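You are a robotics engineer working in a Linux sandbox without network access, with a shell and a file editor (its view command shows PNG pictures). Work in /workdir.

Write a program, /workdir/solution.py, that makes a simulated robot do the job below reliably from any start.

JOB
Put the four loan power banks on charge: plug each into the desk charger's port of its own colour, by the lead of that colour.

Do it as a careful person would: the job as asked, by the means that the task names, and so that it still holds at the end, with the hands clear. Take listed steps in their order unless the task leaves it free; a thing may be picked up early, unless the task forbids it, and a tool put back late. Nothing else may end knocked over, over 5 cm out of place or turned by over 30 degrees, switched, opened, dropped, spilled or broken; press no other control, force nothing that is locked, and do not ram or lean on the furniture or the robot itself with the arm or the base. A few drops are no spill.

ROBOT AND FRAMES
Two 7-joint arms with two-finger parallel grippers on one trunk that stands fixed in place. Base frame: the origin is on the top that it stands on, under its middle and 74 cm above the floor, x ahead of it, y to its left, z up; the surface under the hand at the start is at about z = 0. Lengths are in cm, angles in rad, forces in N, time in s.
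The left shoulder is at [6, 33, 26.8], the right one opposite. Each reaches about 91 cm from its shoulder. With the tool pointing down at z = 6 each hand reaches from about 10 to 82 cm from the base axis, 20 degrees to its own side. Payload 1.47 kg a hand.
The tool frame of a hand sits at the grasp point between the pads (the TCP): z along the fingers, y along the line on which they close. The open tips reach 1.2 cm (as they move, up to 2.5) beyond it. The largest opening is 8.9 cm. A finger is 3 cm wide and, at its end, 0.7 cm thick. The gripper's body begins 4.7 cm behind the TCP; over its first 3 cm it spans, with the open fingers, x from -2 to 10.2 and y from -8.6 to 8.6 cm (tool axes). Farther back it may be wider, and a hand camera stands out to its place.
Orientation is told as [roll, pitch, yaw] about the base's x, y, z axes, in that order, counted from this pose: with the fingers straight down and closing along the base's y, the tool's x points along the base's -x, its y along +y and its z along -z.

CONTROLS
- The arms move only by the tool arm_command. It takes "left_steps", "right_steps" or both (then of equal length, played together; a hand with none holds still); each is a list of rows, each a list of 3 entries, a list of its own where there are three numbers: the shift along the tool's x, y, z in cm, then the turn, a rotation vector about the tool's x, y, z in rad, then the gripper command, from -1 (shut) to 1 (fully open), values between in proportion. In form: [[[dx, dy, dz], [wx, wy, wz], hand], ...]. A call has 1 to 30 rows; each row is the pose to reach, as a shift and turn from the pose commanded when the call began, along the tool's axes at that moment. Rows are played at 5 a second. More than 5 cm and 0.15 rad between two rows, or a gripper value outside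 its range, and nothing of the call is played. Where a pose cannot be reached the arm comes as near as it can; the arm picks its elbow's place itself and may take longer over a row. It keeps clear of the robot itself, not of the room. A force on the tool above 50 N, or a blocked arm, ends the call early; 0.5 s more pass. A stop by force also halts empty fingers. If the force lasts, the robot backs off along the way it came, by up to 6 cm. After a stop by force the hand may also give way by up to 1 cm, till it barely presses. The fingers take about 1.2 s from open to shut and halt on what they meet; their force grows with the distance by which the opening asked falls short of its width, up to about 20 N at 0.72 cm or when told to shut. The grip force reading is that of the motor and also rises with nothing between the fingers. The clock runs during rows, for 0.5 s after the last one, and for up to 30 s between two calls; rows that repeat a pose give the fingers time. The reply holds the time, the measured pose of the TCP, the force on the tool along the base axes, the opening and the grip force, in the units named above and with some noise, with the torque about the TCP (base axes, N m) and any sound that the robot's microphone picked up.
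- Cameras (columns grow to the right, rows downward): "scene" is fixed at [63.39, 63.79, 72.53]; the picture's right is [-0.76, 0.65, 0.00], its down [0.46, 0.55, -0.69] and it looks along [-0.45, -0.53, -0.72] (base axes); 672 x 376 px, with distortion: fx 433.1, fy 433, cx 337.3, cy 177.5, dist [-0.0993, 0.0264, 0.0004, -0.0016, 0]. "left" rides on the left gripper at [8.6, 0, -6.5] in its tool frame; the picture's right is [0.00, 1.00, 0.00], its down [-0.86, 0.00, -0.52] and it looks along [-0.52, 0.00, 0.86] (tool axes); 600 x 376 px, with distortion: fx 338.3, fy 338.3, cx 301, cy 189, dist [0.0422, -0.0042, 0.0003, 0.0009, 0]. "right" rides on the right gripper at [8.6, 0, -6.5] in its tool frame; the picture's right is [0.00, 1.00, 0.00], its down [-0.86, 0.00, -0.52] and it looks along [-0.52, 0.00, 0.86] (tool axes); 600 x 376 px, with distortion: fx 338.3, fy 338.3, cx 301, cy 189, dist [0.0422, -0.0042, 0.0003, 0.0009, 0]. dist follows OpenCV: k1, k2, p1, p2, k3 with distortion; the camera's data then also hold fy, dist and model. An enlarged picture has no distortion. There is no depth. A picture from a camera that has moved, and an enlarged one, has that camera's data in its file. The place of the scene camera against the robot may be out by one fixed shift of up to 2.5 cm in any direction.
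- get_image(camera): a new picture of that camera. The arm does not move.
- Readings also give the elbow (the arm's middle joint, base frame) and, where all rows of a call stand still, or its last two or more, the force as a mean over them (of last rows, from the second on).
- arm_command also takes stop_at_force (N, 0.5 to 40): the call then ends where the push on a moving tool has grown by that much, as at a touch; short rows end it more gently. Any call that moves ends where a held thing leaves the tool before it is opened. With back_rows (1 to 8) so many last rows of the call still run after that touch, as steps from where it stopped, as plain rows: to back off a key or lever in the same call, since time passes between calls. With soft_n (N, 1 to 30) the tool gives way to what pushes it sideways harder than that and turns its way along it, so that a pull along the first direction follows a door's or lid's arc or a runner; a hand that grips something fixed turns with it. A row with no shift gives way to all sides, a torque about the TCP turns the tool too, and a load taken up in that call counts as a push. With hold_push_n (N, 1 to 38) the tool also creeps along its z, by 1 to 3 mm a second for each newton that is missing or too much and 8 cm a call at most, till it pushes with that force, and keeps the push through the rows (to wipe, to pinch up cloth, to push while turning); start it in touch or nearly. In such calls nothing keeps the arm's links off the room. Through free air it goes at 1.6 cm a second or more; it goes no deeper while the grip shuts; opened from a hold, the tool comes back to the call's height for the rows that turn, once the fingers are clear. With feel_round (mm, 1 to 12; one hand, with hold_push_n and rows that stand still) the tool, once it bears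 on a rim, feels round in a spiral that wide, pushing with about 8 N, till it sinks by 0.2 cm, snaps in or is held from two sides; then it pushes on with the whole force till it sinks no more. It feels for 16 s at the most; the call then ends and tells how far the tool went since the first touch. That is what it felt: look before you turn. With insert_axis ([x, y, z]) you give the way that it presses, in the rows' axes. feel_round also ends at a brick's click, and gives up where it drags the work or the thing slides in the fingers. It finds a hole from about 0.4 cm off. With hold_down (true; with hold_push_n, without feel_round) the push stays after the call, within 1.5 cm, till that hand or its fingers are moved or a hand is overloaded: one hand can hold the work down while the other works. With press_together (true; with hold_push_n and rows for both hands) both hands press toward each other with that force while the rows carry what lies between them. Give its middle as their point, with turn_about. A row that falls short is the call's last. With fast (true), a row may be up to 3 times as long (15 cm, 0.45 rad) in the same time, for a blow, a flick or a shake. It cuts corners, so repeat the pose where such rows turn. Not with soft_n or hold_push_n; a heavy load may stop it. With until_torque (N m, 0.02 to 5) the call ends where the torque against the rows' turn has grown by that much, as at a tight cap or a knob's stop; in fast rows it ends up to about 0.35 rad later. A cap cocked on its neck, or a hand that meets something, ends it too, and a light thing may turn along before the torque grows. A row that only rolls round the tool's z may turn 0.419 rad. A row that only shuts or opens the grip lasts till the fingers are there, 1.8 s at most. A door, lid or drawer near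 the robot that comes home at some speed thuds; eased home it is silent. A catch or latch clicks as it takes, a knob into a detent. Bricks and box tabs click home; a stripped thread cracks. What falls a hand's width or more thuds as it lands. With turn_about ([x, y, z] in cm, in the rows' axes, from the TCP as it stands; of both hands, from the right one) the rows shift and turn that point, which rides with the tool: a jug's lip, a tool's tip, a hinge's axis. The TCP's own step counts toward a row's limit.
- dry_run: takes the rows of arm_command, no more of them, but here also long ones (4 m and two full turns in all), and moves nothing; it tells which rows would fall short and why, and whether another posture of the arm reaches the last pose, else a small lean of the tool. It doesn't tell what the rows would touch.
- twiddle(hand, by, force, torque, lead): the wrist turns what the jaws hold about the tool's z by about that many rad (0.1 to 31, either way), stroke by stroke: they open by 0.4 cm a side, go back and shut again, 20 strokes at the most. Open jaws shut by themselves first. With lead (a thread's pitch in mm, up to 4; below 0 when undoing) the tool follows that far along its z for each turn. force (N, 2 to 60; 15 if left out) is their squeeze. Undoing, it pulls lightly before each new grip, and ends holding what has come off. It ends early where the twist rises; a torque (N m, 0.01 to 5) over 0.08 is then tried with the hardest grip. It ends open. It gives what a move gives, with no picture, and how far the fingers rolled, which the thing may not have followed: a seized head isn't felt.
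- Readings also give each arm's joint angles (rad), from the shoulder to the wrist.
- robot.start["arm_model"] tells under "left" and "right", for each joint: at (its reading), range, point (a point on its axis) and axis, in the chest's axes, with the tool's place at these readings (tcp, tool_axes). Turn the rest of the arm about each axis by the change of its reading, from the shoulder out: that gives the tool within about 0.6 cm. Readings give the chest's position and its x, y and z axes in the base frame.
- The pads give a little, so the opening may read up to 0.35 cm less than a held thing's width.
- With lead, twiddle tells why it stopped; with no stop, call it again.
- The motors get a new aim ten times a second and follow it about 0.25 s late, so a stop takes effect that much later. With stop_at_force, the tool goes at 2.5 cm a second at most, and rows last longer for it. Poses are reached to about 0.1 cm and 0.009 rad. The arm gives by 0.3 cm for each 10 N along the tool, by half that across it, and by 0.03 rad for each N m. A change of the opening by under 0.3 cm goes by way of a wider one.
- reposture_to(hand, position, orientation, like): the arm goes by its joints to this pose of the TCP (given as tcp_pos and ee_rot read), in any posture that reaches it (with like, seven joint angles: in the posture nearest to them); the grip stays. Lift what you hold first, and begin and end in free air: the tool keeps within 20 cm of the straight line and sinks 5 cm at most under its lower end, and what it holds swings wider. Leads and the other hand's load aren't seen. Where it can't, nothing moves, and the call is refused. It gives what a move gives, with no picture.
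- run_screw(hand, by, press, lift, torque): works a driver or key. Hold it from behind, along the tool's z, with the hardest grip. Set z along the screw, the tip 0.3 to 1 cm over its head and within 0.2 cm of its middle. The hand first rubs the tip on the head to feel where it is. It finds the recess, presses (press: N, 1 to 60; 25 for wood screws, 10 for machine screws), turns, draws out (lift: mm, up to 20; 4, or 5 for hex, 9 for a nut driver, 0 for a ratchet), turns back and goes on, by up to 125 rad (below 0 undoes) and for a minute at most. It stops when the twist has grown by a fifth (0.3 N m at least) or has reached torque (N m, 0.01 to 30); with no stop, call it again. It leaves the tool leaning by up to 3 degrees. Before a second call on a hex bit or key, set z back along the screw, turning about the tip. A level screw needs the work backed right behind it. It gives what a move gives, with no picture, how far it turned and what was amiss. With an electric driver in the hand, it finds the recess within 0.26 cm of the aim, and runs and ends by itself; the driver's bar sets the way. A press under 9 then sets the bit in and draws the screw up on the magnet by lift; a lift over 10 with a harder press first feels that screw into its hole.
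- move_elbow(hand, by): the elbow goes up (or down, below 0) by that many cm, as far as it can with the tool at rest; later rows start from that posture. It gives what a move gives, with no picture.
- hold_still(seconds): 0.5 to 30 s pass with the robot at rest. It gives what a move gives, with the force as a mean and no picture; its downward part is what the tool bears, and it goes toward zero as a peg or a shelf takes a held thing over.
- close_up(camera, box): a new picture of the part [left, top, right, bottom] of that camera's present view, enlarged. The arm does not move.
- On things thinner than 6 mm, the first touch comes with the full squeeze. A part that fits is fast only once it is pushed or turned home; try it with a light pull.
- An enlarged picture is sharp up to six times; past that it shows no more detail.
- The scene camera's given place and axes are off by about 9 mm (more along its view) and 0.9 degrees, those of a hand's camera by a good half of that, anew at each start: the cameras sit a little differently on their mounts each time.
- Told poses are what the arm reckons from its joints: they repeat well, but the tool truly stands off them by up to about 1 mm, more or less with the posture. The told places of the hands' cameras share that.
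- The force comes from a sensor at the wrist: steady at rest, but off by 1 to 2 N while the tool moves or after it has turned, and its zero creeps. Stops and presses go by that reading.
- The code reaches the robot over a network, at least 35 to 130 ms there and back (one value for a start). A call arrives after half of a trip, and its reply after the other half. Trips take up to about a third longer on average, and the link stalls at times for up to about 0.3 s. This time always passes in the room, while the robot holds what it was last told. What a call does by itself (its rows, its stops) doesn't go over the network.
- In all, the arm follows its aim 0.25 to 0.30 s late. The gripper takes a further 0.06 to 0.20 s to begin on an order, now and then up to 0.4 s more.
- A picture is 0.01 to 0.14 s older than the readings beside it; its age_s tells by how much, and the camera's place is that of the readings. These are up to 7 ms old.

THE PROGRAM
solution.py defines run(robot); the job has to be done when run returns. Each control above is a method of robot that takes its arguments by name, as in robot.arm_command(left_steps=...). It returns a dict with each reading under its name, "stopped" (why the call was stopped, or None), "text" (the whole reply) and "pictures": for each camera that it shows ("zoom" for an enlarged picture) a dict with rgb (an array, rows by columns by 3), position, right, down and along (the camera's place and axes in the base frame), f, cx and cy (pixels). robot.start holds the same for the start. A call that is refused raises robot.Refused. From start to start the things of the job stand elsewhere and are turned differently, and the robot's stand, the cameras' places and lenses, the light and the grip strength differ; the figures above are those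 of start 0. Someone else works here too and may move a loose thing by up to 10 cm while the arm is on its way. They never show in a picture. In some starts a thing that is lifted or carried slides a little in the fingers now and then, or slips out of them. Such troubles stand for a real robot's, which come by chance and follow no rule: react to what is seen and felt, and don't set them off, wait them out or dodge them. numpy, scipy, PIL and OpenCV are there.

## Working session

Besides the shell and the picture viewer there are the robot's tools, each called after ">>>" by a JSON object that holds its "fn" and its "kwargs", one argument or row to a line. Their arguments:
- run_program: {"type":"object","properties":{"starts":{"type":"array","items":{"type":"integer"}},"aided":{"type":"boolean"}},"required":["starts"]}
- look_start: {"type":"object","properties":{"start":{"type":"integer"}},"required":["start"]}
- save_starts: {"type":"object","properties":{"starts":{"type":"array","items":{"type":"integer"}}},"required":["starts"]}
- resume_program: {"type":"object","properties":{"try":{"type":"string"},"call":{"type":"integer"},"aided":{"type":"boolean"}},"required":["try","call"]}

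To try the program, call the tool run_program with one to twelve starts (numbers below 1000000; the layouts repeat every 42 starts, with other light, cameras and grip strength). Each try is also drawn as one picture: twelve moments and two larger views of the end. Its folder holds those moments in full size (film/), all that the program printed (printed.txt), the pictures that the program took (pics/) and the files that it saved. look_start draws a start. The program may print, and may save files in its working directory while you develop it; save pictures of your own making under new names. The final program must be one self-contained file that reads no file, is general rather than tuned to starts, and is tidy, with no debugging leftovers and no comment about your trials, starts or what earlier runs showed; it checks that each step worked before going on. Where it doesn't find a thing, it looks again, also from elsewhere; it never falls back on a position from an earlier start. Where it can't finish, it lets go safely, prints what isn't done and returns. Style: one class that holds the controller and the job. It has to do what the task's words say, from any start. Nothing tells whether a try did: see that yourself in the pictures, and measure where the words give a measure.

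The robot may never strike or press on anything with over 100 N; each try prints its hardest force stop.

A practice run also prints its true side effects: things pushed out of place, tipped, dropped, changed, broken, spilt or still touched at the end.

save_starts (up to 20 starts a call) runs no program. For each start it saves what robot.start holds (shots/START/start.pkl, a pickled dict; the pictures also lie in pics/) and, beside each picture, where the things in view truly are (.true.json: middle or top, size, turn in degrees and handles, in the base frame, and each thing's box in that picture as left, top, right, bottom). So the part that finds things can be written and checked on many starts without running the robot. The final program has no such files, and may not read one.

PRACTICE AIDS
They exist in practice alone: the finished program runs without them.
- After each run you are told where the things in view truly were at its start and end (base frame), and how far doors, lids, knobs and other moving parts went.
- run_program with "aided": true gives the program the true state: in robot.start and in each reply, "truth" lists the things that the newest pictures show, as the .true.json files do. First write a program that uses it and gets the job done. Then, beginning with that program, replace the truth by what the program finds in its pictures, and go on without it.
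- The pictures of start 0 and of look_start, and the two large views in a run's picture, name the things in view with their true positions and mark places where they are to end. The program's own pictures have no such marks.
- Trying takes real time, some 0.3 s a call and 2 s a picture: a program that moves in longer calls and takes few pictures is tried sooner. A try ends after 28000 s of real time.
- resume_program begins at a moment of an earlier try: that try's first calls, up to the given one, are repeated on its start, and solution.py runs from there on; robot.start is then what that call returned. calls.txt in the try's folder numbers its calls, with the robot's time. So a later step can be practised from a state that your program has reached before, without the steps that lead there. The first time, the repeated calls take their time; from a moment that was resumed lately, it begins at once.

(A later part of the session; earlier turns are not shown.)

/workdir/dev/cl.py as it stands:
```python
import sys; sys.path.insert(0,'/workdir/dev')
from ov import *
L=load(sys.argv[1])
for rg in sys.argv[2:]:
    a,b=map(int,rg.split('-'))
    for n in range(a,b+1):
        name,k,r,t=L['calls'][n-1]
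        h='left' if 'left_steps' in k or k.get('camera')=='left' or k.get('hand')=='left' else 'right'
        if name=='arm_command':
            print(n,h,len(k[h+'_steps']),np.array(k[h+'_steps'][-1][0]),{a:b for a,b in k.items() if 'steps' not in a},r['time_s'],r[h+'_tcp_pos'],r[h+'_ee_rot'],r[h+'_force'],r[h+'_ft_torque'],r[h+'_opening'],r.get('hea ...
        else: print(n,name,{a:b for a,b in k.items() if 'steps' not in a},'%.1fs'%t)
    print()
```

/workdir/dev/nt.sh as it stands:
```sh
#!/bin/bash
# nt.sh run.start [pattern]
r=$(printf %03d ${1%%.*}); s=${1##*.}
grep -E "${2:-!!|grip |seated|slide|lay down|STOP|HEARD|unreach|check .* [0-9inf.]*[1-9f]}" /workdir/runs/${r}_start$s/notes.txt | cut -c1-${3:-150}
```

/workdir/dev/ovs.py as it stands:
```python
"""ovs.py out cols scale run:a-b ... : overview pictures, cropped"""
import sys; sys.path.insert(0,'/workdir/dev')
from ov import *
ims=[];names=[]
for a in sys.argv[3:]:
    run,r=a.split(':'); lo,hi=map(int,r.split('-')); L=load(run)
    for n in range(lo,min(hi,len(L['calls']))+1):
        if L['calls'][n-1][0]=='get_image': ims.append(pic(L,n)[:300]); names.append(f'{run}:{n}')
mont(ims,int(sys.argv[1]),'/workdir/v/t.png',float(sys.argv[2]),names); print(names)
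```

>>> {"fn": "run_program", "kwargs": {
  "starts": [4,46,9,387,13,55,31,150223,76,84076],
  "aided": true
}}

```text
start 4: the program ran to its end; ended at 548 s after 422 calls; force stops 0; side effects: none; picture: runs/045_start4/film.png
truly, at the start (base frame, cm): blue charging lead middle [31.7, 45.3, 0.2]; wide blue plug middle [42.7, 40.4, 0.5], turned -128.0 degrees; small blue plug middle [38.8, 35.8, 0.4], turned -128.0 degrees; red charging lead middle [34.1, -6.4, 0.2]; wide red plug middle [30.2, 1.8, 0.5], turned 37.0 degrees; small red plug middle [35.1, 5.3, 0.4], turned 37.0 degrees; yellow charging lead middle [33.2, -18.5, 0.2]; wide yellow plug middle [32.8, -30.5, 0.5], turned 163.0 degrees; small yellow plug middle [27.1, -28.6, 0.4], turned 163.0 degrees; green charging lead middle [25.7, -36.5, 0.2]; wide green plug middle [38.5, -36.1, 0.5], turned -122.0 degrees; small green plug middle [35.2, -41.2, 0.4], turned -122.0 degrees
truly, at the end (base frame, cm): blue charging lead middle [30.2, -15.0, 1.9]; wide blue plug middle [41.8, -10.1, 4.2], turned -90.0 degrees; small blue plug middle [41.6, -19.5, 4.2], turned -90.0 degrees; red charging lead middle [38.4, 4.2, 2.0]; wide red plug middle [41.8, -3.3, 4.2], turned -90.0 degrees; small red plug middle [41.6, 18.5, 4.2], turned -90.0 degrees; yellow charging lead middle [32.1, 4.8, 2.0]; wide yellow plug middle [41.8, 0.1, 4.2], turned -90.0 degrees; small yellow plug middle [41.6, 9.5, 4.2], turned -90.0 degrees; green charging lead middle [30.8, -19.5, 1.7]; wide green plug middle [41.8, -6.7, 4.2], turned -90.0 degrees; small green plug middle [41.6, -28.5, 4.2], turned -90.0 degrees
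seated 8 real 859 cpu 23

start 46: the program ran to its end; ended at 522 s after 394 calls; force stops 0; side effects: none; picture: runs/045_start46/film.png
truly, at the start (base frame, cm): blue charging lead middle [31.7, 45.3, 0.2]; wide blue plug middle [42.7, 40.4, 0.5], turned -128.0 degrees; small blue plug middle [38.8, 35.8, 0.4], turned -128.0 degrees; red charging lead middle [34.1, -6.4, 0.2]; wide red plug middle [30.2, 1.8, 0.5], turned 37.0 degrees; small red plug middle [35.1, 5.3, 0.4], turned 37.0 degrees; yellow charging lead middle [33.2, -18.5, 0.2]; wide yellow plug middle [32.8, -30.5, 0.5], turned 163.0 degrees; small yellow plug middle [27.1, -28.6, 0.4], turned 163.0 degrees; green charging lead middle [25.7, -36.5, 0.2]; wide green plug middle [38.5, -36.1, 0.5], turned -122.0 degrees; small green plug middle [35.2, -41.2, 0.4], turned -122.0 degrees
truly, at the end (base frame, cm): blue charging lead middle [30.3, -15.2, 1.9]; wide blue plug middle [41.8, -10.1, 4.2], turned -90.0 degrees; small blue plug middle [41.6, -19.5, 4.2], turned -90.0 degrees; red charging lead middle [38.5, 4.1, 2.0]; wide red plug middle [41.8, -3.3, 4.2], turned -90.0 degrees; small red plug middle [41.6, 18.5, 4.2], turned -90.0 degrees; yellow charging lead middle [32.1, 3.0, 2.1]; wide yellow plug middle [41.8, 0.1, 4.2], turned -90.0 degrees; small yellow plug middle [41.6, 9.5, 4.2], turned -90.0 degrees; green charging lead middle [30.8, -19.5, 1.7]; wide green plug middle [41.8, -6.7, 4.2], turned -90.0 degrees; small green plug middle [41.6, -28.5, 4.2], turned -90.0 degrees
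seated 8 real 791 cpu 21

start 9: the program ran to its end; ended at 592 s after 471 calls; force stops 0; side effects: none; picture: runs/045_start9/film.png
truly, at the start (base frame, cm): blue charging lead middle [42.2, 36.4, 0.2]; wide blue plug middle [52.4, 42.0, 0.5], turned -70.0 degrees; small blue plug middle [54.4, 36.3, 0.4], turned -70.0 degrees; red charging lead middle [34.0, -2.5, 0.2]; wide red plug middle [30.8, 5.6, 0.5], turned 35.0 degrees; small red plug middle [35.8, 9.0, 0.4], turned 35.0 degrees; yellow charging lead middle [36.8, -14.3, 0.2]; wide yellow plug middle [37.4, -27.0, 0.5], turned 147.0 degrees; small yellow plug middle [32.4, -23.7, 0.4], turned 147.0 degrees; green charging lead middle [33.0, -37.3, 0.2]; wide green plug middle [43.8, -32.1, 0.5], turned -79.0 degrees; small green plug middle [44.7, -38.0, 0.4], turned -79.0 degrees
truly, at the end (base frame, cm): blue charging lead middle [30.3, -9.2, 1.9]; wide blue plug middle [41.8, -5.1, 4.2], turned -90.0 degrees; small blue plug middle [41.6, -14.5, 4.2], turned -90.0 degrees; red charging lead middle [38.0, 9.6, 2.0]; wide red plug middle [41.8, 1.7, 4.2], turned -90.0 degrees; small red plug middle [41.6, 23.5, 4.2], turned -90.0 degrees; yellow charging lead middle [32.6, 9.5, 1.9]; wide yellow plug middle [41.8, 5.1, 4.2], turned -90.0 degrees; small yellow plug middle [41.6, 14.5, 4.2], turned -90.0 degrees; green charging lead middle [30.7, -12.4, 1.7]; wide green plug middle [41.8, -1.7, 4.2], turned -90.0 degrees; small green plug middle [41.6, -23.5, 4.2], turned -90.0 degrees
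seated 8 real 919 cpu 24

start 387: the program ran to its end; ended at 569 s after 472 calls; force stops 0; side effects: none; picture: runs/045_start387/film.png
truly, at the start (base frame, cm): blue charging lead middle [42.2, 36.4, 0.2]; wide blue plug middle [52.4, 42.0, 0.5], turned -70.0 degrees; small blue plug middle [54.3, 36.3, 0.4], turned -70.0 degrees; red charging lead middle [34.0, -2.5, 0.2]; wide red plug middle [30.8, 5.6, 0.5], turned 35.0 degrees; small red plug middle [35.8, 9.0, 0.4], turned 35.0 degrees; yellow charging lead middle [36.8, -14.2, 0.2]; wide yellow plug middle [37.4, -27.0, 0.5], turned 147.0 degrees; small yellow plug middle [32.4, -23.7, 0.4], turned 147.0 degrees; green charging lead middle [33.0, -37.3, 0.2]; wide green plug middle [43.8, -32.1, 0.5], turned -79.0 degrees; small green plug middle [44.8, -38.0, 0.4], turned -79.0 degrees
truly, at the end (base frame, cm): blue charging lead middle [30.3, -9.2, 1.8]; wide blue plug middle [41.8, -5.1, 4.2], turned -90.0 degrees; small blue plug middle [41.6, -14.5, 4.2], turned -90.0 degrees; red charging lead middle [38.1, 9.4, 2.0]; wide red plug middle [41.8, 1.7, 4.2], turned -89.0 degrees; small red plug middle [41.6, 23.5, 4.2], turned -90.0 degrees; yellow charging lead middle [32.6, 9.5, 1.8]; wide yellow plug middle [41.8, 5.1, 4.2], turned -90.0 degrees; small yellow plug middle [41.6, 14.5, 4.2], turned -90.0 degrees; green charging lead middle [30.7, -12.5, 1.6]; wide green plug middle [41.8, -1.7, 4.2], turned -90.0 degrees; small green plug middle [41.6, -23.5, 4.2], turned -90.0 degrees
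seated 8 real 917 cpu 25

start 13: the program ran to its end; ended at 391 s after 335 calls; force stops 0; side effects: none; picture: runs/045_start13/film.png
truly, at the start (base frame, cm): blue charging lead middle [23.7, 35.2, 0.2]; wide blue plug middle [34.9, 31.0, 0.5], turned -125.0 degrees; small blue plug middle [31.3, 26.2, 0.4], turned -125.0 degrees; red charging lead middle [32.3, -4.7, 0.4]; wide red plug middle [30.5, 8.1, 0.5], turned -3.0 degrees; small red plug middle [36.3, 5.5, 0.5], turned -6.0 degrees; yellow charging lead middle [32.3, -5.4, 0.4]; wide yellow plug middle [35.3, -17.0, 0.5], turned -176.0 degrees; small yellow plug middle [29.1, -16.7, 0.5], turned 177.0 degrees; green charging lead middle [23.5, -48.4, 0.2]; wide green plug middle [35.3, -46.8, 0.5], turned -97.0 degrees; small green plug middle [34.5, -52.7, 0.4], turned -97.0 degrees
truly, at the end (base frame, cm): blue charging lead middle [30.2, -14.4, 1.8]; wide blue plug middle [41.8, -10.1, 4.2], turned -90.0 degrees; small blue plug middle [41.6, -19.5, 4.2], turned -90.0 degrees; red charging lead middle [34.9, 4.4, 2.3]; wide red plug middle [41.8, -3.3, 4.2], turned -90.0 degrees; small red plug middle [41.6, 18.5, 4.2], turned -90.0 degrees; yellow charging lead middle [31.5, 4.4, 2.3]; wide yellow plug middle [41.8, 0.1, 4.2], turned 90.0 degrees; small yellow plug middle [41.6, 9.5, 4.2], turned -90.0 degrees; green charging lead middle [30.7, -17.5, 1.6]; wide green plug middle [41.8, -6.7, 4.2], turned -90.0 degrees; small green plug middle [41.6, -28.5, 4.2], turned -90.0 degrees
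seated 8 real 674 cpu 17

start 55: the program ran to its end; ended at 387 s after 335 calls; force stops 0; side effects: none; picture: runs/045_start55/film.png
truly, at the start (base frame, cm): blue charging lead middle [23.7, 35.2, 0.2]; wide blue plug middle [34.9, 31.0, 0.5], turned -125.0 degrees; small blue plug middle [31.3, 26.2, 0.4], turned -125.0 degrees; red charging lead middle [32.3, -4.7, 0.4]; wide red plug middle [30.5, 8.1, 0.5], turned -3.0 degrees; small red plug middle [36.3, 5.5, 0.5], turned -6.0 degrees; yellow charging lead middle [32.3, -5.4, 0.4]; wide yellow plug middle [35.3, -17.0, 0.5], turned -176.0 degrees; small yellow plug middle [29.1, -16.7, 0.5], turned 177.0 degrees; green charging lead middle [23.5, -48.4, 0.2]; wide green plug middle [35.3, -46.8, 0.5], turned -97.0 degrees; small green plug middle [34.5, -52.7, 0.4], turned -97.0 degrees
truly, at the end (base frame, cm): blue charging lead middle [30.2, -14.4, 1.8]; wide blue plug middle [41.8, -10.1, 4.2], turned -90.0 degrees; small blue plug middle [41.6, -19.5, 4.2], turned -90.0 degrees; red charging lead middle [34.7, 4.5, 2.4]; wide red plug middle [41.8, -3.3, 4.2], turned -90.0 degrees; small red plug middle [41.6, 18.5, 4.2], turned -90.0 degrees; yellow charging lead middle [31.6, 4.7, 2.5]; wide yellow plug middle [41.8, 0.1, 4.2], turned 90.0 degrees; small yellow plug middle [41.6, 9.5, 4.2], turned -90.0 degrees; green charging lead middle [30.7, -17.5, 1.6]; wide green plug middle [41.8, -6.7, 4.2], turned -90.0 degrees; small green plug middle [41.6, -28.5, 4.2], turned -90.0 degrees
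seated 8 real 676 cpu 16

start 31: the program ran to its end; ended at 467 s after 393 calls; force stops 0; side effects: none; picture: runs/045_start31/film.png
truly, at the start (base frame, cm): blue charging lead middle [43.7, 32.3, 0.2]; wide blue plug middle [55.1, 35.7, 0.5], turned -88.0 degrees; small blue plug middle [55.2, 29.7, 0.4], turned -88.0 degrees; red charging lead middle [30.7, -3.5, 0.2]; wide red plug middle [34.0, 8.0, 0.5], turned -31.0 degrees; small red plug middle [39.1, 4.8, 0.4], turned -31.0 degrees; yellow charging lead middle [41.4, -7.3, 4.0]; wide yellow plug middle [38.3, -18.3, 0.5], turned 144.0 degrees; small yellow plug middle [33.6, -14.6, 0.4], turned 144.0 degrees; green charging lead middle [31.1, -53.1, 0.2]; wide green plug middle [41.9, -48.0, 0.5], turned -79.0 degrees; small green plug middle [42.8, -53.9, 0.4], turned -79.0 degrees
truly, at the end (base frame, cm): blue charging lead middle [30.2, -15.1, 1.8]; wide blue plug middle [41.8, -10.1, 4.2], turned -90.0 degrees; small blue plug middle [41.6, -19.5, 4.2], turned -90.0 degrees; red charging lead middle [36.8, 7.3, 1.8]; wide red plug middle [41.8, -3.3, 4.2], turned -90.0 degrees; small red plug middle [41.6, 18.5, 4.2], turned -90.0 degrees; yellow charging lead middle [37.4, 8.7, 3.0]; wide yellow plug middle [41.8, 0.1, 4.2], turned -90.0 degrees; small yellow plug middle [41.6, 9.5, 4.2], turned -90.0 degrees; green charging lead middle [30.7, -17.5, 1.6]; wide green plug middle [41.8, -6.7, 4.2], turned -90.0 degrees; small green plug middle [41.6, -28.5, 4.2], turned -90.0 degrees
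seated 8 real 792 cpu 19

start 150223: the program ran to its end; ended at 721 s after 558 calls; force stops 1, the hardest at 50 N; side effects: none; picture: runs/045_start150223/film.png
truly, at the start (base frame, cm): blue charging lead middle [43.7, 32.3, 0.2]; wide blue plug middle [55.1, 35.7, 0.5], turned -88.0 degrees; small blue plug middle [55.2, 29.7, 0.4], turned -88.0 degrees; red charging lead middle [30.7, -3.5, 0.2]; wide red plug middle [34.0, 8.0, 0.5], turned -31.0 degrees; small red plug middle [39.1, 4.8, 0.4], turned -31.0 degrees; yellow charging lead middle [41.4, -7.3, 4.0]; wide yellow plug middle [38.3, -18.3, 0.5], turned 144.0 degrees; small yellow plug middle [33.6, -14.6, 0.4], turned 144.0 degrees; green charging lead middle [31.1, -53.1, 0.2]; wide green plug middle [41.9, -48.0, 0.5], turned -79.0 degrees; small green plug middle [42.8, -53.9, 0.4], turned -79.0 degrees
truly, at the end (base frame, cm): blue charging lead middle [30.3, -15.4, 1.9]; wide blue plug middle [41.7, -10.1, 4.2], turned -91.0 degrees; small blue plug middle [41.6, -19.6, 4.2], turned -90.0 degrees; red charging lead middle [34.9, 2.5, 2.7]; wide red plug middle [41.8, -3.3, 4.2], turned -90.0 degrees; small red plug middle [41.6, 18.5, 4.2], turned 90.0 degrees; yellow charging lead middle [34.2, 9.7, 3.2]; wide yellow plug middle [41.8, 0.1, 4.2], turned -90.0 degrees; small yellow plug middle [41.6, 9.5, 4.3], turned -90.0 degrees; green charging lead middle [30.8, -17.5, 1.5]; wide green plug middle [41.8, -6.7, 4.2], turned -90.0 degrees; small green plug middle [41.6, -28.5, 4.2], turned -90.0 degrees
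seated 8 real 1222 cpu 27

start 76: the program ran to its end; ended at 466 s after 385 calls; force stops 0; side effects: none; picture: runs/045_start76/film.png
truly, at the start (base frame, cm): blue charging lead middle [41.2, 45.2, 0.2]; wide blue plug middle [52.9, 42.5, 0.5], turned -117.0 degrees; small blue plug middle [49.9, 37.2, 0.4], turned -118.0 degrees; red charging lead middle [33.0, 2.3, 0.2]; wide red plug middle [31.8, 9.4, 0.5], turned 27.0 degrees; small red plug middle [37.2, 12.0, 0.4], turned 27.0 degrees; yellow charging lead middle [25.3, -7.1, 0.2]; wide yellow plug middle [31.2, -17.5, 0.5], turned -165.0 degrees; small yellow plug middle [25.3, -18.9, 0.4], turned -165.0 degrees; green charging lead middle [32.9, -41.2, 0.2]; wide green plug middle [44.3, -37.5, 0.5], turned -87.0 degrees; small green plug middle [44.5, -43.5, 0.4], turned -87.0 degrees
truly, at the end (base frame, cm): blue charging lead middle [30.3, -10.2, 1.8]; wide blue plug middle [41.8, -5.1, 4.2], turned -90.0 degrees; small blue plug middle [41.6, -14.5, 4.2], turned -90.0 degrees; red charging lead middle [36.3, 10.6, 2.0]; wide red plug middle [41.8, 1.7, 4.2], turned -90.0 degrees; small red plug middle [41.6, 23.5, 4.2], turned -90.0 degrees; yellow charging lead middle [32.5, 11.2, 2.2]; wide yellow plug middle [41.8, 5.1, 4.2], turned -90.0 degrees; small yellow plug middle [41.6, 14.5, 4.2], turned -90.0 degrees; green charging lead middle [30.7, -12.5, 1.6]; wide green plug middle [41.8, -1.7, 4.2], turned -90.0 degrees; small green plug middle [41.6, -23.5, 4.2], turned -90.0 degrees
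seated 8 real 761 cpu 20

start 84076: the program ran to its end; ended at 485 s after 395 calls; force stops 0; side effects: none; picture: runs/045_start84076/film.png
truly, at the start (base frame, cm): blue charging lead middle [41.2, 45.1, 0.2]; wide blue plug middle [52.9, 42.5, 0.5], turned -118.0 degrees; small blue plug middle [50.0, 37.2, 0.4], turned -118.0 degrees; red charging lead middle [33.0, 2.3, 0.2]; wide red plug middle [31.8, 9.4, 0.5], turned 27.0 degrees; small red plug middle [37.2, 12.0, 0.4], turned 27.0 degrees; yellow charging lead middle [25.3, -7.1, 0.2]; wide yellow plug middle [31.2, -17.5, 0.5], turned -165.0 degrees; small yellow plug middle [25.3, -18.9, 0.4], turned -165.0 degrees; green charging lead middle [32.9, -41.3, 0.2]; wide green plug middle [44.3, -37.5, 0.5], turned -87.0 degrees; small green plug middle [44.5, -43.5, 0.4], turned -87.0 degrees
truly, at the end (base frame, cm): blue charging lead middle [30.3, -10.2, 1.8]; wide blue plug middle [41.8, -5.1, 4.2], turned -90.0 degrees; small blue plug middle [41.6, -14.5, 4.2], turned -90.0 degrees; red charging lead middle [36.3, 10.5, 2.0]; wide red plug middle [41.8, 1.7, 4.2], turned -90.0 degrees; small red plug middle [41.6, 23.5, 4.2], turned -90.0 degrees; yellow charging lead middle [32.5, 11.2, 2.1]; wide yellow plug middle [41.8, 5.1, 4.2], turned -90.0 degrees; small yellow plug middle [41.6, 14.5, 4.2], turned -90.0 degrees; green charging lead middle [30.7, -12.4, 1.6]; wide green plug middle [41.8, -1.7, 4.2], turned -90.0 degrees; small green plug middle [41.6, -23.5, 4.2], turned -90.0 degrees
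seated 8 real 793 cpu 20
```

```bash
cd /workdir; python3 dev/story.py 45 | sed -E 's/ (lean|r|z|h|m)-?[0-9.]+//g' | cut -c1-1200; dev/nt.sh 45.150223 "STOP" 300
```

```text
045_start13 391s: 73:rw L x0.8 o1.6 LAY | rs | rw | ys | yw | gw | gs | bs | bw
start150223 721s: 73:rw L x0.8 o1.58 LAY | 100:rs L x2.1 o1.25 LAY | rs | rw | ys | yw | 247:gs R x0.8 o1.29 LAY | gw | 306:gs R x0.8 o1.29 IN | 332:bw L x0.8 o1.58 LAY | bs | bw | 397: <RD pop> | 408: <small red plug: it does not sit flush in its port> | 408: <wide red plug: it does not sit flush in its port> | 452:slide rs | 461:slide rs | 466:bw L x0.8 o1.58 <P stopped in row 5 (left hand): the force on the tool passed its limit a> | 470:slide rs | 497:rs L x-1.4 o1.29 LAY | rs
045_start31 467s: 73:rw L x0.8 o1.6 LAY | rs | rw | ys | yw | 219:gs R x0.8 o1.27 LAY | gw | gs | 304:bw L x0.8 o1.6 LAY | 338:bs L x0.8 o1.27 IN | bw
45_start387 569s: 71:rw L x0.8 o1.6 LAY | rs | rw | yw | ys | 218:gs R x0.8 o1.23 LAY | 245:gs R x0.8 o1.27 LAY | 272:gs R x0.8 o1.27 LAY | 299:gw R x2.0 o1.6 LAY | gw | gs | 382:bw L x0.8 o1.6 LAY | 417:bs L x0.8 o1.23 IN | bw
/045_start4 548s: 71:rw L x0.8 o1.59 LAY | rs | rw | yw | ys | gw | gs | 280:bw L x0.8 o1.59 LAY | 307:bw L x0.8 o1.59 LAY | 334:bw L x0.8 o1.59 LAY | bs | bw
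045_start46 522s: 71:rw L x0.8 o1.6 LAY | rs | rw | yw | ys | gw | gs | 279:bw L x0.8 o1.6 LAY | 306:bw L x0.8 o1.6 LAY | 339:bs L x0.8 o1.29 IN | bw
045_start55 387s: 73:rw L x0.8 o1.6 LAY | rs | rw | ys | yw | gw | 250:gs R x0.8 o1.28 IN | 280:bs R x0.8 o1.28 IN | bw
045_start76 466s: 71:rw L x0.8 o1.6 LAY | rs | rw | yw | 188:ys R x0.8 o1.27 IN | 213:gs R x0.8 o1.27 LAY | gw | 271:gs R x0.8 o1.24 IN | 297:bw L x0.8 o1.6 LAY | 330:bs L x0.8 o1.27 IN | bw
_start84076 485s: 72:rw L x0.8 o1.61 LAY | rs | rw | yw | ys | 215:gs R x0.8 o1.28 LAY | gw | gs | 307:bw L x0.8 o1.61 LAY | bs | bw
/045_start9 592s: 71:rw L x0.8 o1.61 LAY | rs | rw | yw | ys | 218:gs R x0.8 o1.29 LAY | 245:gs R x0.8 o1.24 LAY | 272:gs R x0.8 o1.29 LAY | 299:gw R x2.0 o1.61 LAY | gw | 357:gs R x0.8 o1.29 IN | 382:bw L x0.8 o1.61 LAY | 416:bs L x0.8 o1.29 IN | bw
[466 603s] STOP stopped in row 5 (left hand): the force on the tool passed its limit at 50 N (the readings are from after the stop); the commanded pose is now the measured one
```

```bash
cd /workdir && python3 dev/cl.py 45.150223 380-398 | cut -c1-230; python3 dev/cl.py 45.150223 450-476 | cut -c1-230;  dev/nt.sh 45.150223 "slide out|!!" 200; python3 dev/ovs.py 4 0.7 45.150223:340-500 | tail -1
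```

```text
380 left 3 [-0.164 -7.647  0.   ] {} 491.0 [23.6, 9.95, 11.01] [0.002, 0.001, 1.599] [0.3, -0.7, -0.4] [0.12, 0.0, 0.01] 4.03   0.9s
381 close_up {'camera': 'left', 'box': [185, 106, 400, 240]} 0.7s
382 left 3 [ 0.  0. -5.] {} 492.6 [23.52, 9.94, 16.05] [0.0, 0.001, 1.599] [0.2, -0.3, -0.4] [0.07, -0.01, 0.01] 4.03   0.9s
383 reposture_to {'hand': 'left', 'position': [23.449237906317663, 9.980861376164478, 16.0], 'orientation': [0.0, 0.0, 1.597746876462681], 'like': [0.9221746845941179, -0.3, -0.0, 2.2, -0.0, 1.2, -0.6216710925329938]} 0.5s
384 dry_run {} 0.2s
385 left 7 [-0.065  0.079 11.62 ] {} 495.6 [23.34, 10.01, 4.38] [0.0, 0.001, 1.599] [0.4, -0.2, -0.2] [0.06, 0.01, 0.02] 2.71   1.2s
386 left 9 [ 0.009 -0.033  1.788] {'stop_at_force': 4} 498.1 [23.4, 9.99, 2.59] [0.0, 0.001, 1.599] [0.1, 0.2, 0.0] [-0.03, 0.01, -0.01] 2.71   1.4s
387 left 2 [0. 0. 0.] {} 499.7 [23.4, 9.99, 2.59] [0.0, 0.001, 1.599] [0.1, 0.1, -0.1] [-0.03, 0.01, -0.01] 1.58   2.0s
388 left 17 [ 20.374 -12.852  -3.78 ] {} 503.8 [36.78, -10.0, 6.31] [0.002, -0.023, 0.002] [-0.3, 3.1, -0.1] [-0.07, 0.02, 0.0] 1.58   12.0s
389 close_up {'camera': 'left', 'box': [174, 211, 399, 351]} 1.9s
390 close_up {'camera': 'left', 'box': [176, 208, 400, 348]} 1.1s
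391 left 3 [-1.573 -0.032 -0.036] {} 505.4 [38.3, -9.98, 6.38] [-0.005, 0.01, 0.004] [-1.3, 3.5, -0.3] [-0.11, 0.03, 0.04] 1.58   4.3s
392 close_up {'camera': 'left', 'box': [240, 313, 340, 376]} 1.1s
393 left 2 [-0.628  0.039 -0.115] {} 506.6 [38.9, -9.93, 6.42] [-0.004, 0.01, 0.005] [-2.1, 4.0, -0.8] [-0.13, 0.01, 0.05] 1.58   2.9s
394 left 21 [-2.906 -0.004 -0.03 ] {'stop_at_force': 18} 510.7 [40.16, -10.01, 6.36] [-0.004, 0.017, -0.003] [-2.0, 3.1, -0.2] [-0.07, -0.02, 0.04] 1.58  stopped in row 17 (left hand): the force on the tool changed 11.3s
395 left 16 [-2.222 -0.003 -0.023] {'stop_at_force': 26} 514.2 [40.63, -10.0, 6.31] [-0.002, 0.014, -0.003] [-1.1, 1.1, -3.4] [-0.17, 0.02, 0.04] 1.58 snap stopped in row 14 (left hand): the force on the tool changed 8.4s
396 left 2 [0. 0. 0.] {} 515.7 [40.44, -9.84, 6.36] [0.007, 0.012, 0.002] [-4.7, 5.0, -1.6] [-0.01, 0.04, 0.12] 2.11   3.6s
397 left 7 [ 0.323 -0.008 -9.499] {} 517.8 [40.47, -10.11, 15.98] [0.004, 0.009, -0.003] [0.2, 0.0, 0.1] [0.0, 0.02, 0.0] 2.41 pop  5.8s
398 reposture_to {'hand': 'left', 'position': [43.543457835043235, -1.930862792242276, 29.18018393393156], 'orientation': [0.0, 0.3999999999999999, 0.25], 'like': [0.7493652042238564, -0.3, -0.0, 2.2, -0.0, 1.2, -2.142227449365936

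450 left 2 [-0.016 -0.011 -0.007] {} 573.9 [36.62, 14.98, 32.99] [0.003, 0.399, -0.002] [-0.2, -0.4, 0.1] [0.06, -0.03, -0.02] 0.4   0.9s
451 get_image {'camera': 'left'} 0.9s
452 close_up {'camera': 'left', 'box': [219, 179, 319, 242]} 0.8s
453 reposture_to {'hand': 'left', 'position': [40.613034253539425, 12.608992100708345, 16.0], 'orientation': [0.0, 0.0, -0.001408302392520877], 'like': [0.5323763088698875, -0.3, -0.0, 2.2, -0.0, 1.2, -2.6106246471124264]} 1.5s
454 left 3 [0.002 0.069 5.   ] {} 577.6 [40.62, 12.67, 11.01] [0.004, -0.004, -0.004] [0.0, 0.0, -0.2] [0.0, 0.01, 0.0] 0.4   1.2s
455 left 16 [ 0.011 -0.027  7.073] {'stop_at_force': 5} 581.5 [40.66, 12.66, 3.89] [0.004, -0.004, -0.004] [0.1, 0.4, 0.1] [-0.05, 0.01, 0.0] 0.4   5.0s
456 left 12 [ 0.015 -0.017  1.038] {'stop_at_force': 2} 583.7 [40.69, 12.66, 3.44] [0.004, -0.004, -0.004] [-0.1, 0.1, 0.3] [0.01, -0.02, -0.01] 0.4  stopped in row 8 (left hand): the force on the tool changed  7.5s
457 left 14 [ 4.6   -0.002 -0.003] {'hold_push_n': 3} 587.2 [36.08, 12.59, 3.3] [0.0, -0.009, 0.004] [1.8, -0.1, 2.9] [-0.03, -0.04, 0.01] 0.4   14.4s
458 left 7 [ -0.114   0.    -12.699] {} 589.2 [36.07, 12.66, 15.9] [0.0, 0.004, 0.004] [0.1, 0.0, -0.4] [0.0, 0.02, 0.0] 0.4   6.8s
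459 reposture_to {'hand': 'left', 'position': [36.567405909405835, 15.078978463066687, 33.0], 'orientation': [0.0, 0.3999999999999999, 0.0], 'like': [0.5302692724506739, -0.3, -0.0, 2.2, -0.0, 1.2, -2.611323381139119]} 2.0s
460 get_image {'camera': 'left'} 1.7s
461 close_up {'camera': 'left', 'box': [224, 158, 324, 220]} 0.9s
462 reposture_to {'hand': 'left', 'position': [38.056948499739356, 12.307552394773486, 16.0], 'orientation': [0.0, 0.0, -0.001408302392520877], 'like': [0.573198383885722, -0.3, -0.0, 2.2, -0.0, 1.2, -2.569802572096592]} 2.1s
463 left 3 [0.033 0.008 4.99 ] {} 594.7 [38.06, 12.31, 11.01] [0.0, -0.002, -0.005] [-0.1, 0.2, 0.0] [-0.02, -0.02, 0.0] 0.4   1.3s
464 left 16 [ 0.005 -0.001  7.073] {'stop_at_force': 5} 598.5 [38.1, 12.26, 3.96] [0.0, -0.001, -0.007] [0.1, 0.1, 0.0] [-0.02, 0.01, 0.0] 0.4   5.6s
465 left 12 [0.013 0.014 1.059] {'stop_at_force': 2} 601.0 [38.01, 12.3, 3.31] [0.0, 0.0, -0.005] [0.0, 0.3, 0.7] [0.03, 0.01, -0.01] 0.13  stopped in row 9 (left hand): the force on the tool changed  8.7s
466 left 14 [ 4.92  -0.003 -0.001] {'hold_push_n': 3} 602.6 [36.93, 12.28, 3.3] [0.0, 0.0, -0.007] [-0.5, -0.2, 1.1] [-0.03, -0.01, 0.0] 0.13  stopped in row 5 (left hand): the force on the tool passed i 6.0s
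467 left 7 [  0.    0.  -12.7] {} 604.6 [37.1, 12.26, 16.04] [-0.002, -0.002, -0.007] [0.0, 0.2, -0.6] [-0.02, 0.01, 0.0] 0.33   7.8s
468 reposture_to {'hand': 'left', 'position': [36.567405909405835, 15.078978463066687, 33.0], 'orientation': [0.0, 0.3999999999999999, 0.0], 'like': [0.5302692724506739, -0.3, -0.0, 2.2, -0.0, 1.2, -2.611323381139119]} 2.0s
469 get_image {'camera': 'left'} 1.1s
470 close_up {'camera': 'left', 'box': [225, 158, 325, 220]} 1.0s
471 reposture_to {'hand': 'left', 'position': [37.950610784143834, 12.622787671389752, 16.0], 'orientation': [0.0, 0.0, -0.001408302392520877], 'like': [0.5677311660370916, -0.3, -0.0, 2.2, -0.0, 1.2, -2.5752697899452226]} 2.1s
472 left 3 [0.014 0.033 5.02 ] {} 610.2 [37.99, 12.62, 10.97] [-0.003, 0.005, -0.007] [-0.3, -0.1, 0.3] [0.0, -0.04, 0.0] 0.33   1.3s
473 left 16 [0.001 0.007 7.061] {'stop_at_force': 5} 614.1 [37.9, 12.67, 3.94] [-0.003, 0.005, -0.007] [0.2, 0.0, 0.2] [0.0, 0.02, 0.0] 0.33   4.8s
474 left 12 [-0.017 -0.013  1.053] {'stop_at_force': 2} 616.6 [37.94, 12.6, 3.31] [0.0, 0.002, -0.002] [-0.1, 0.4, 0.7] [0.0, 0.0, 0.0] 0.33  stopped in row 9 (left hand): the force on the tool changed  6.6s
475 left 14 [ 4.92  -0.003  0.003] {'hold_push_n': 3} 620.6 [33.05, 12.59, 3.31] [0.0, -0.007, -0.002] [1.3, -0.6, 4.2] [-0.02, -0.1, -0.01] 0.36   13.8s
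476 left 7 [ -0.089   0.    -12.69 ] {} 622.7 [33.11, 12.67, 15.86] [0.0, 0.007, -0.002] [-0.2, -0.1, -0.5] [0.01, -0.02, 0.0] 0.4   4.0s

[408 523s] !! small red plug: it does not sit flush in its port
[408 523s] !! wide red plug: it does not sit flush in its port
[452 574s] slide out red small [39.612 11.81   0.4    0.     0.     1.621] left 1.0 0.8
[461 591s] slide out red small [36.857 12.309  0.4    0.     0.     1.809] left 1.2 0
[470 606s] slide out red small [36.751 12.624  0.4    0.     0.     1.854] left 1.2 0
[558 721s] !! all four power banks are on charge
['45.150223:370', '45.150223:451', '45.150223:460', '45.150223:469', '45.150223:478']
```

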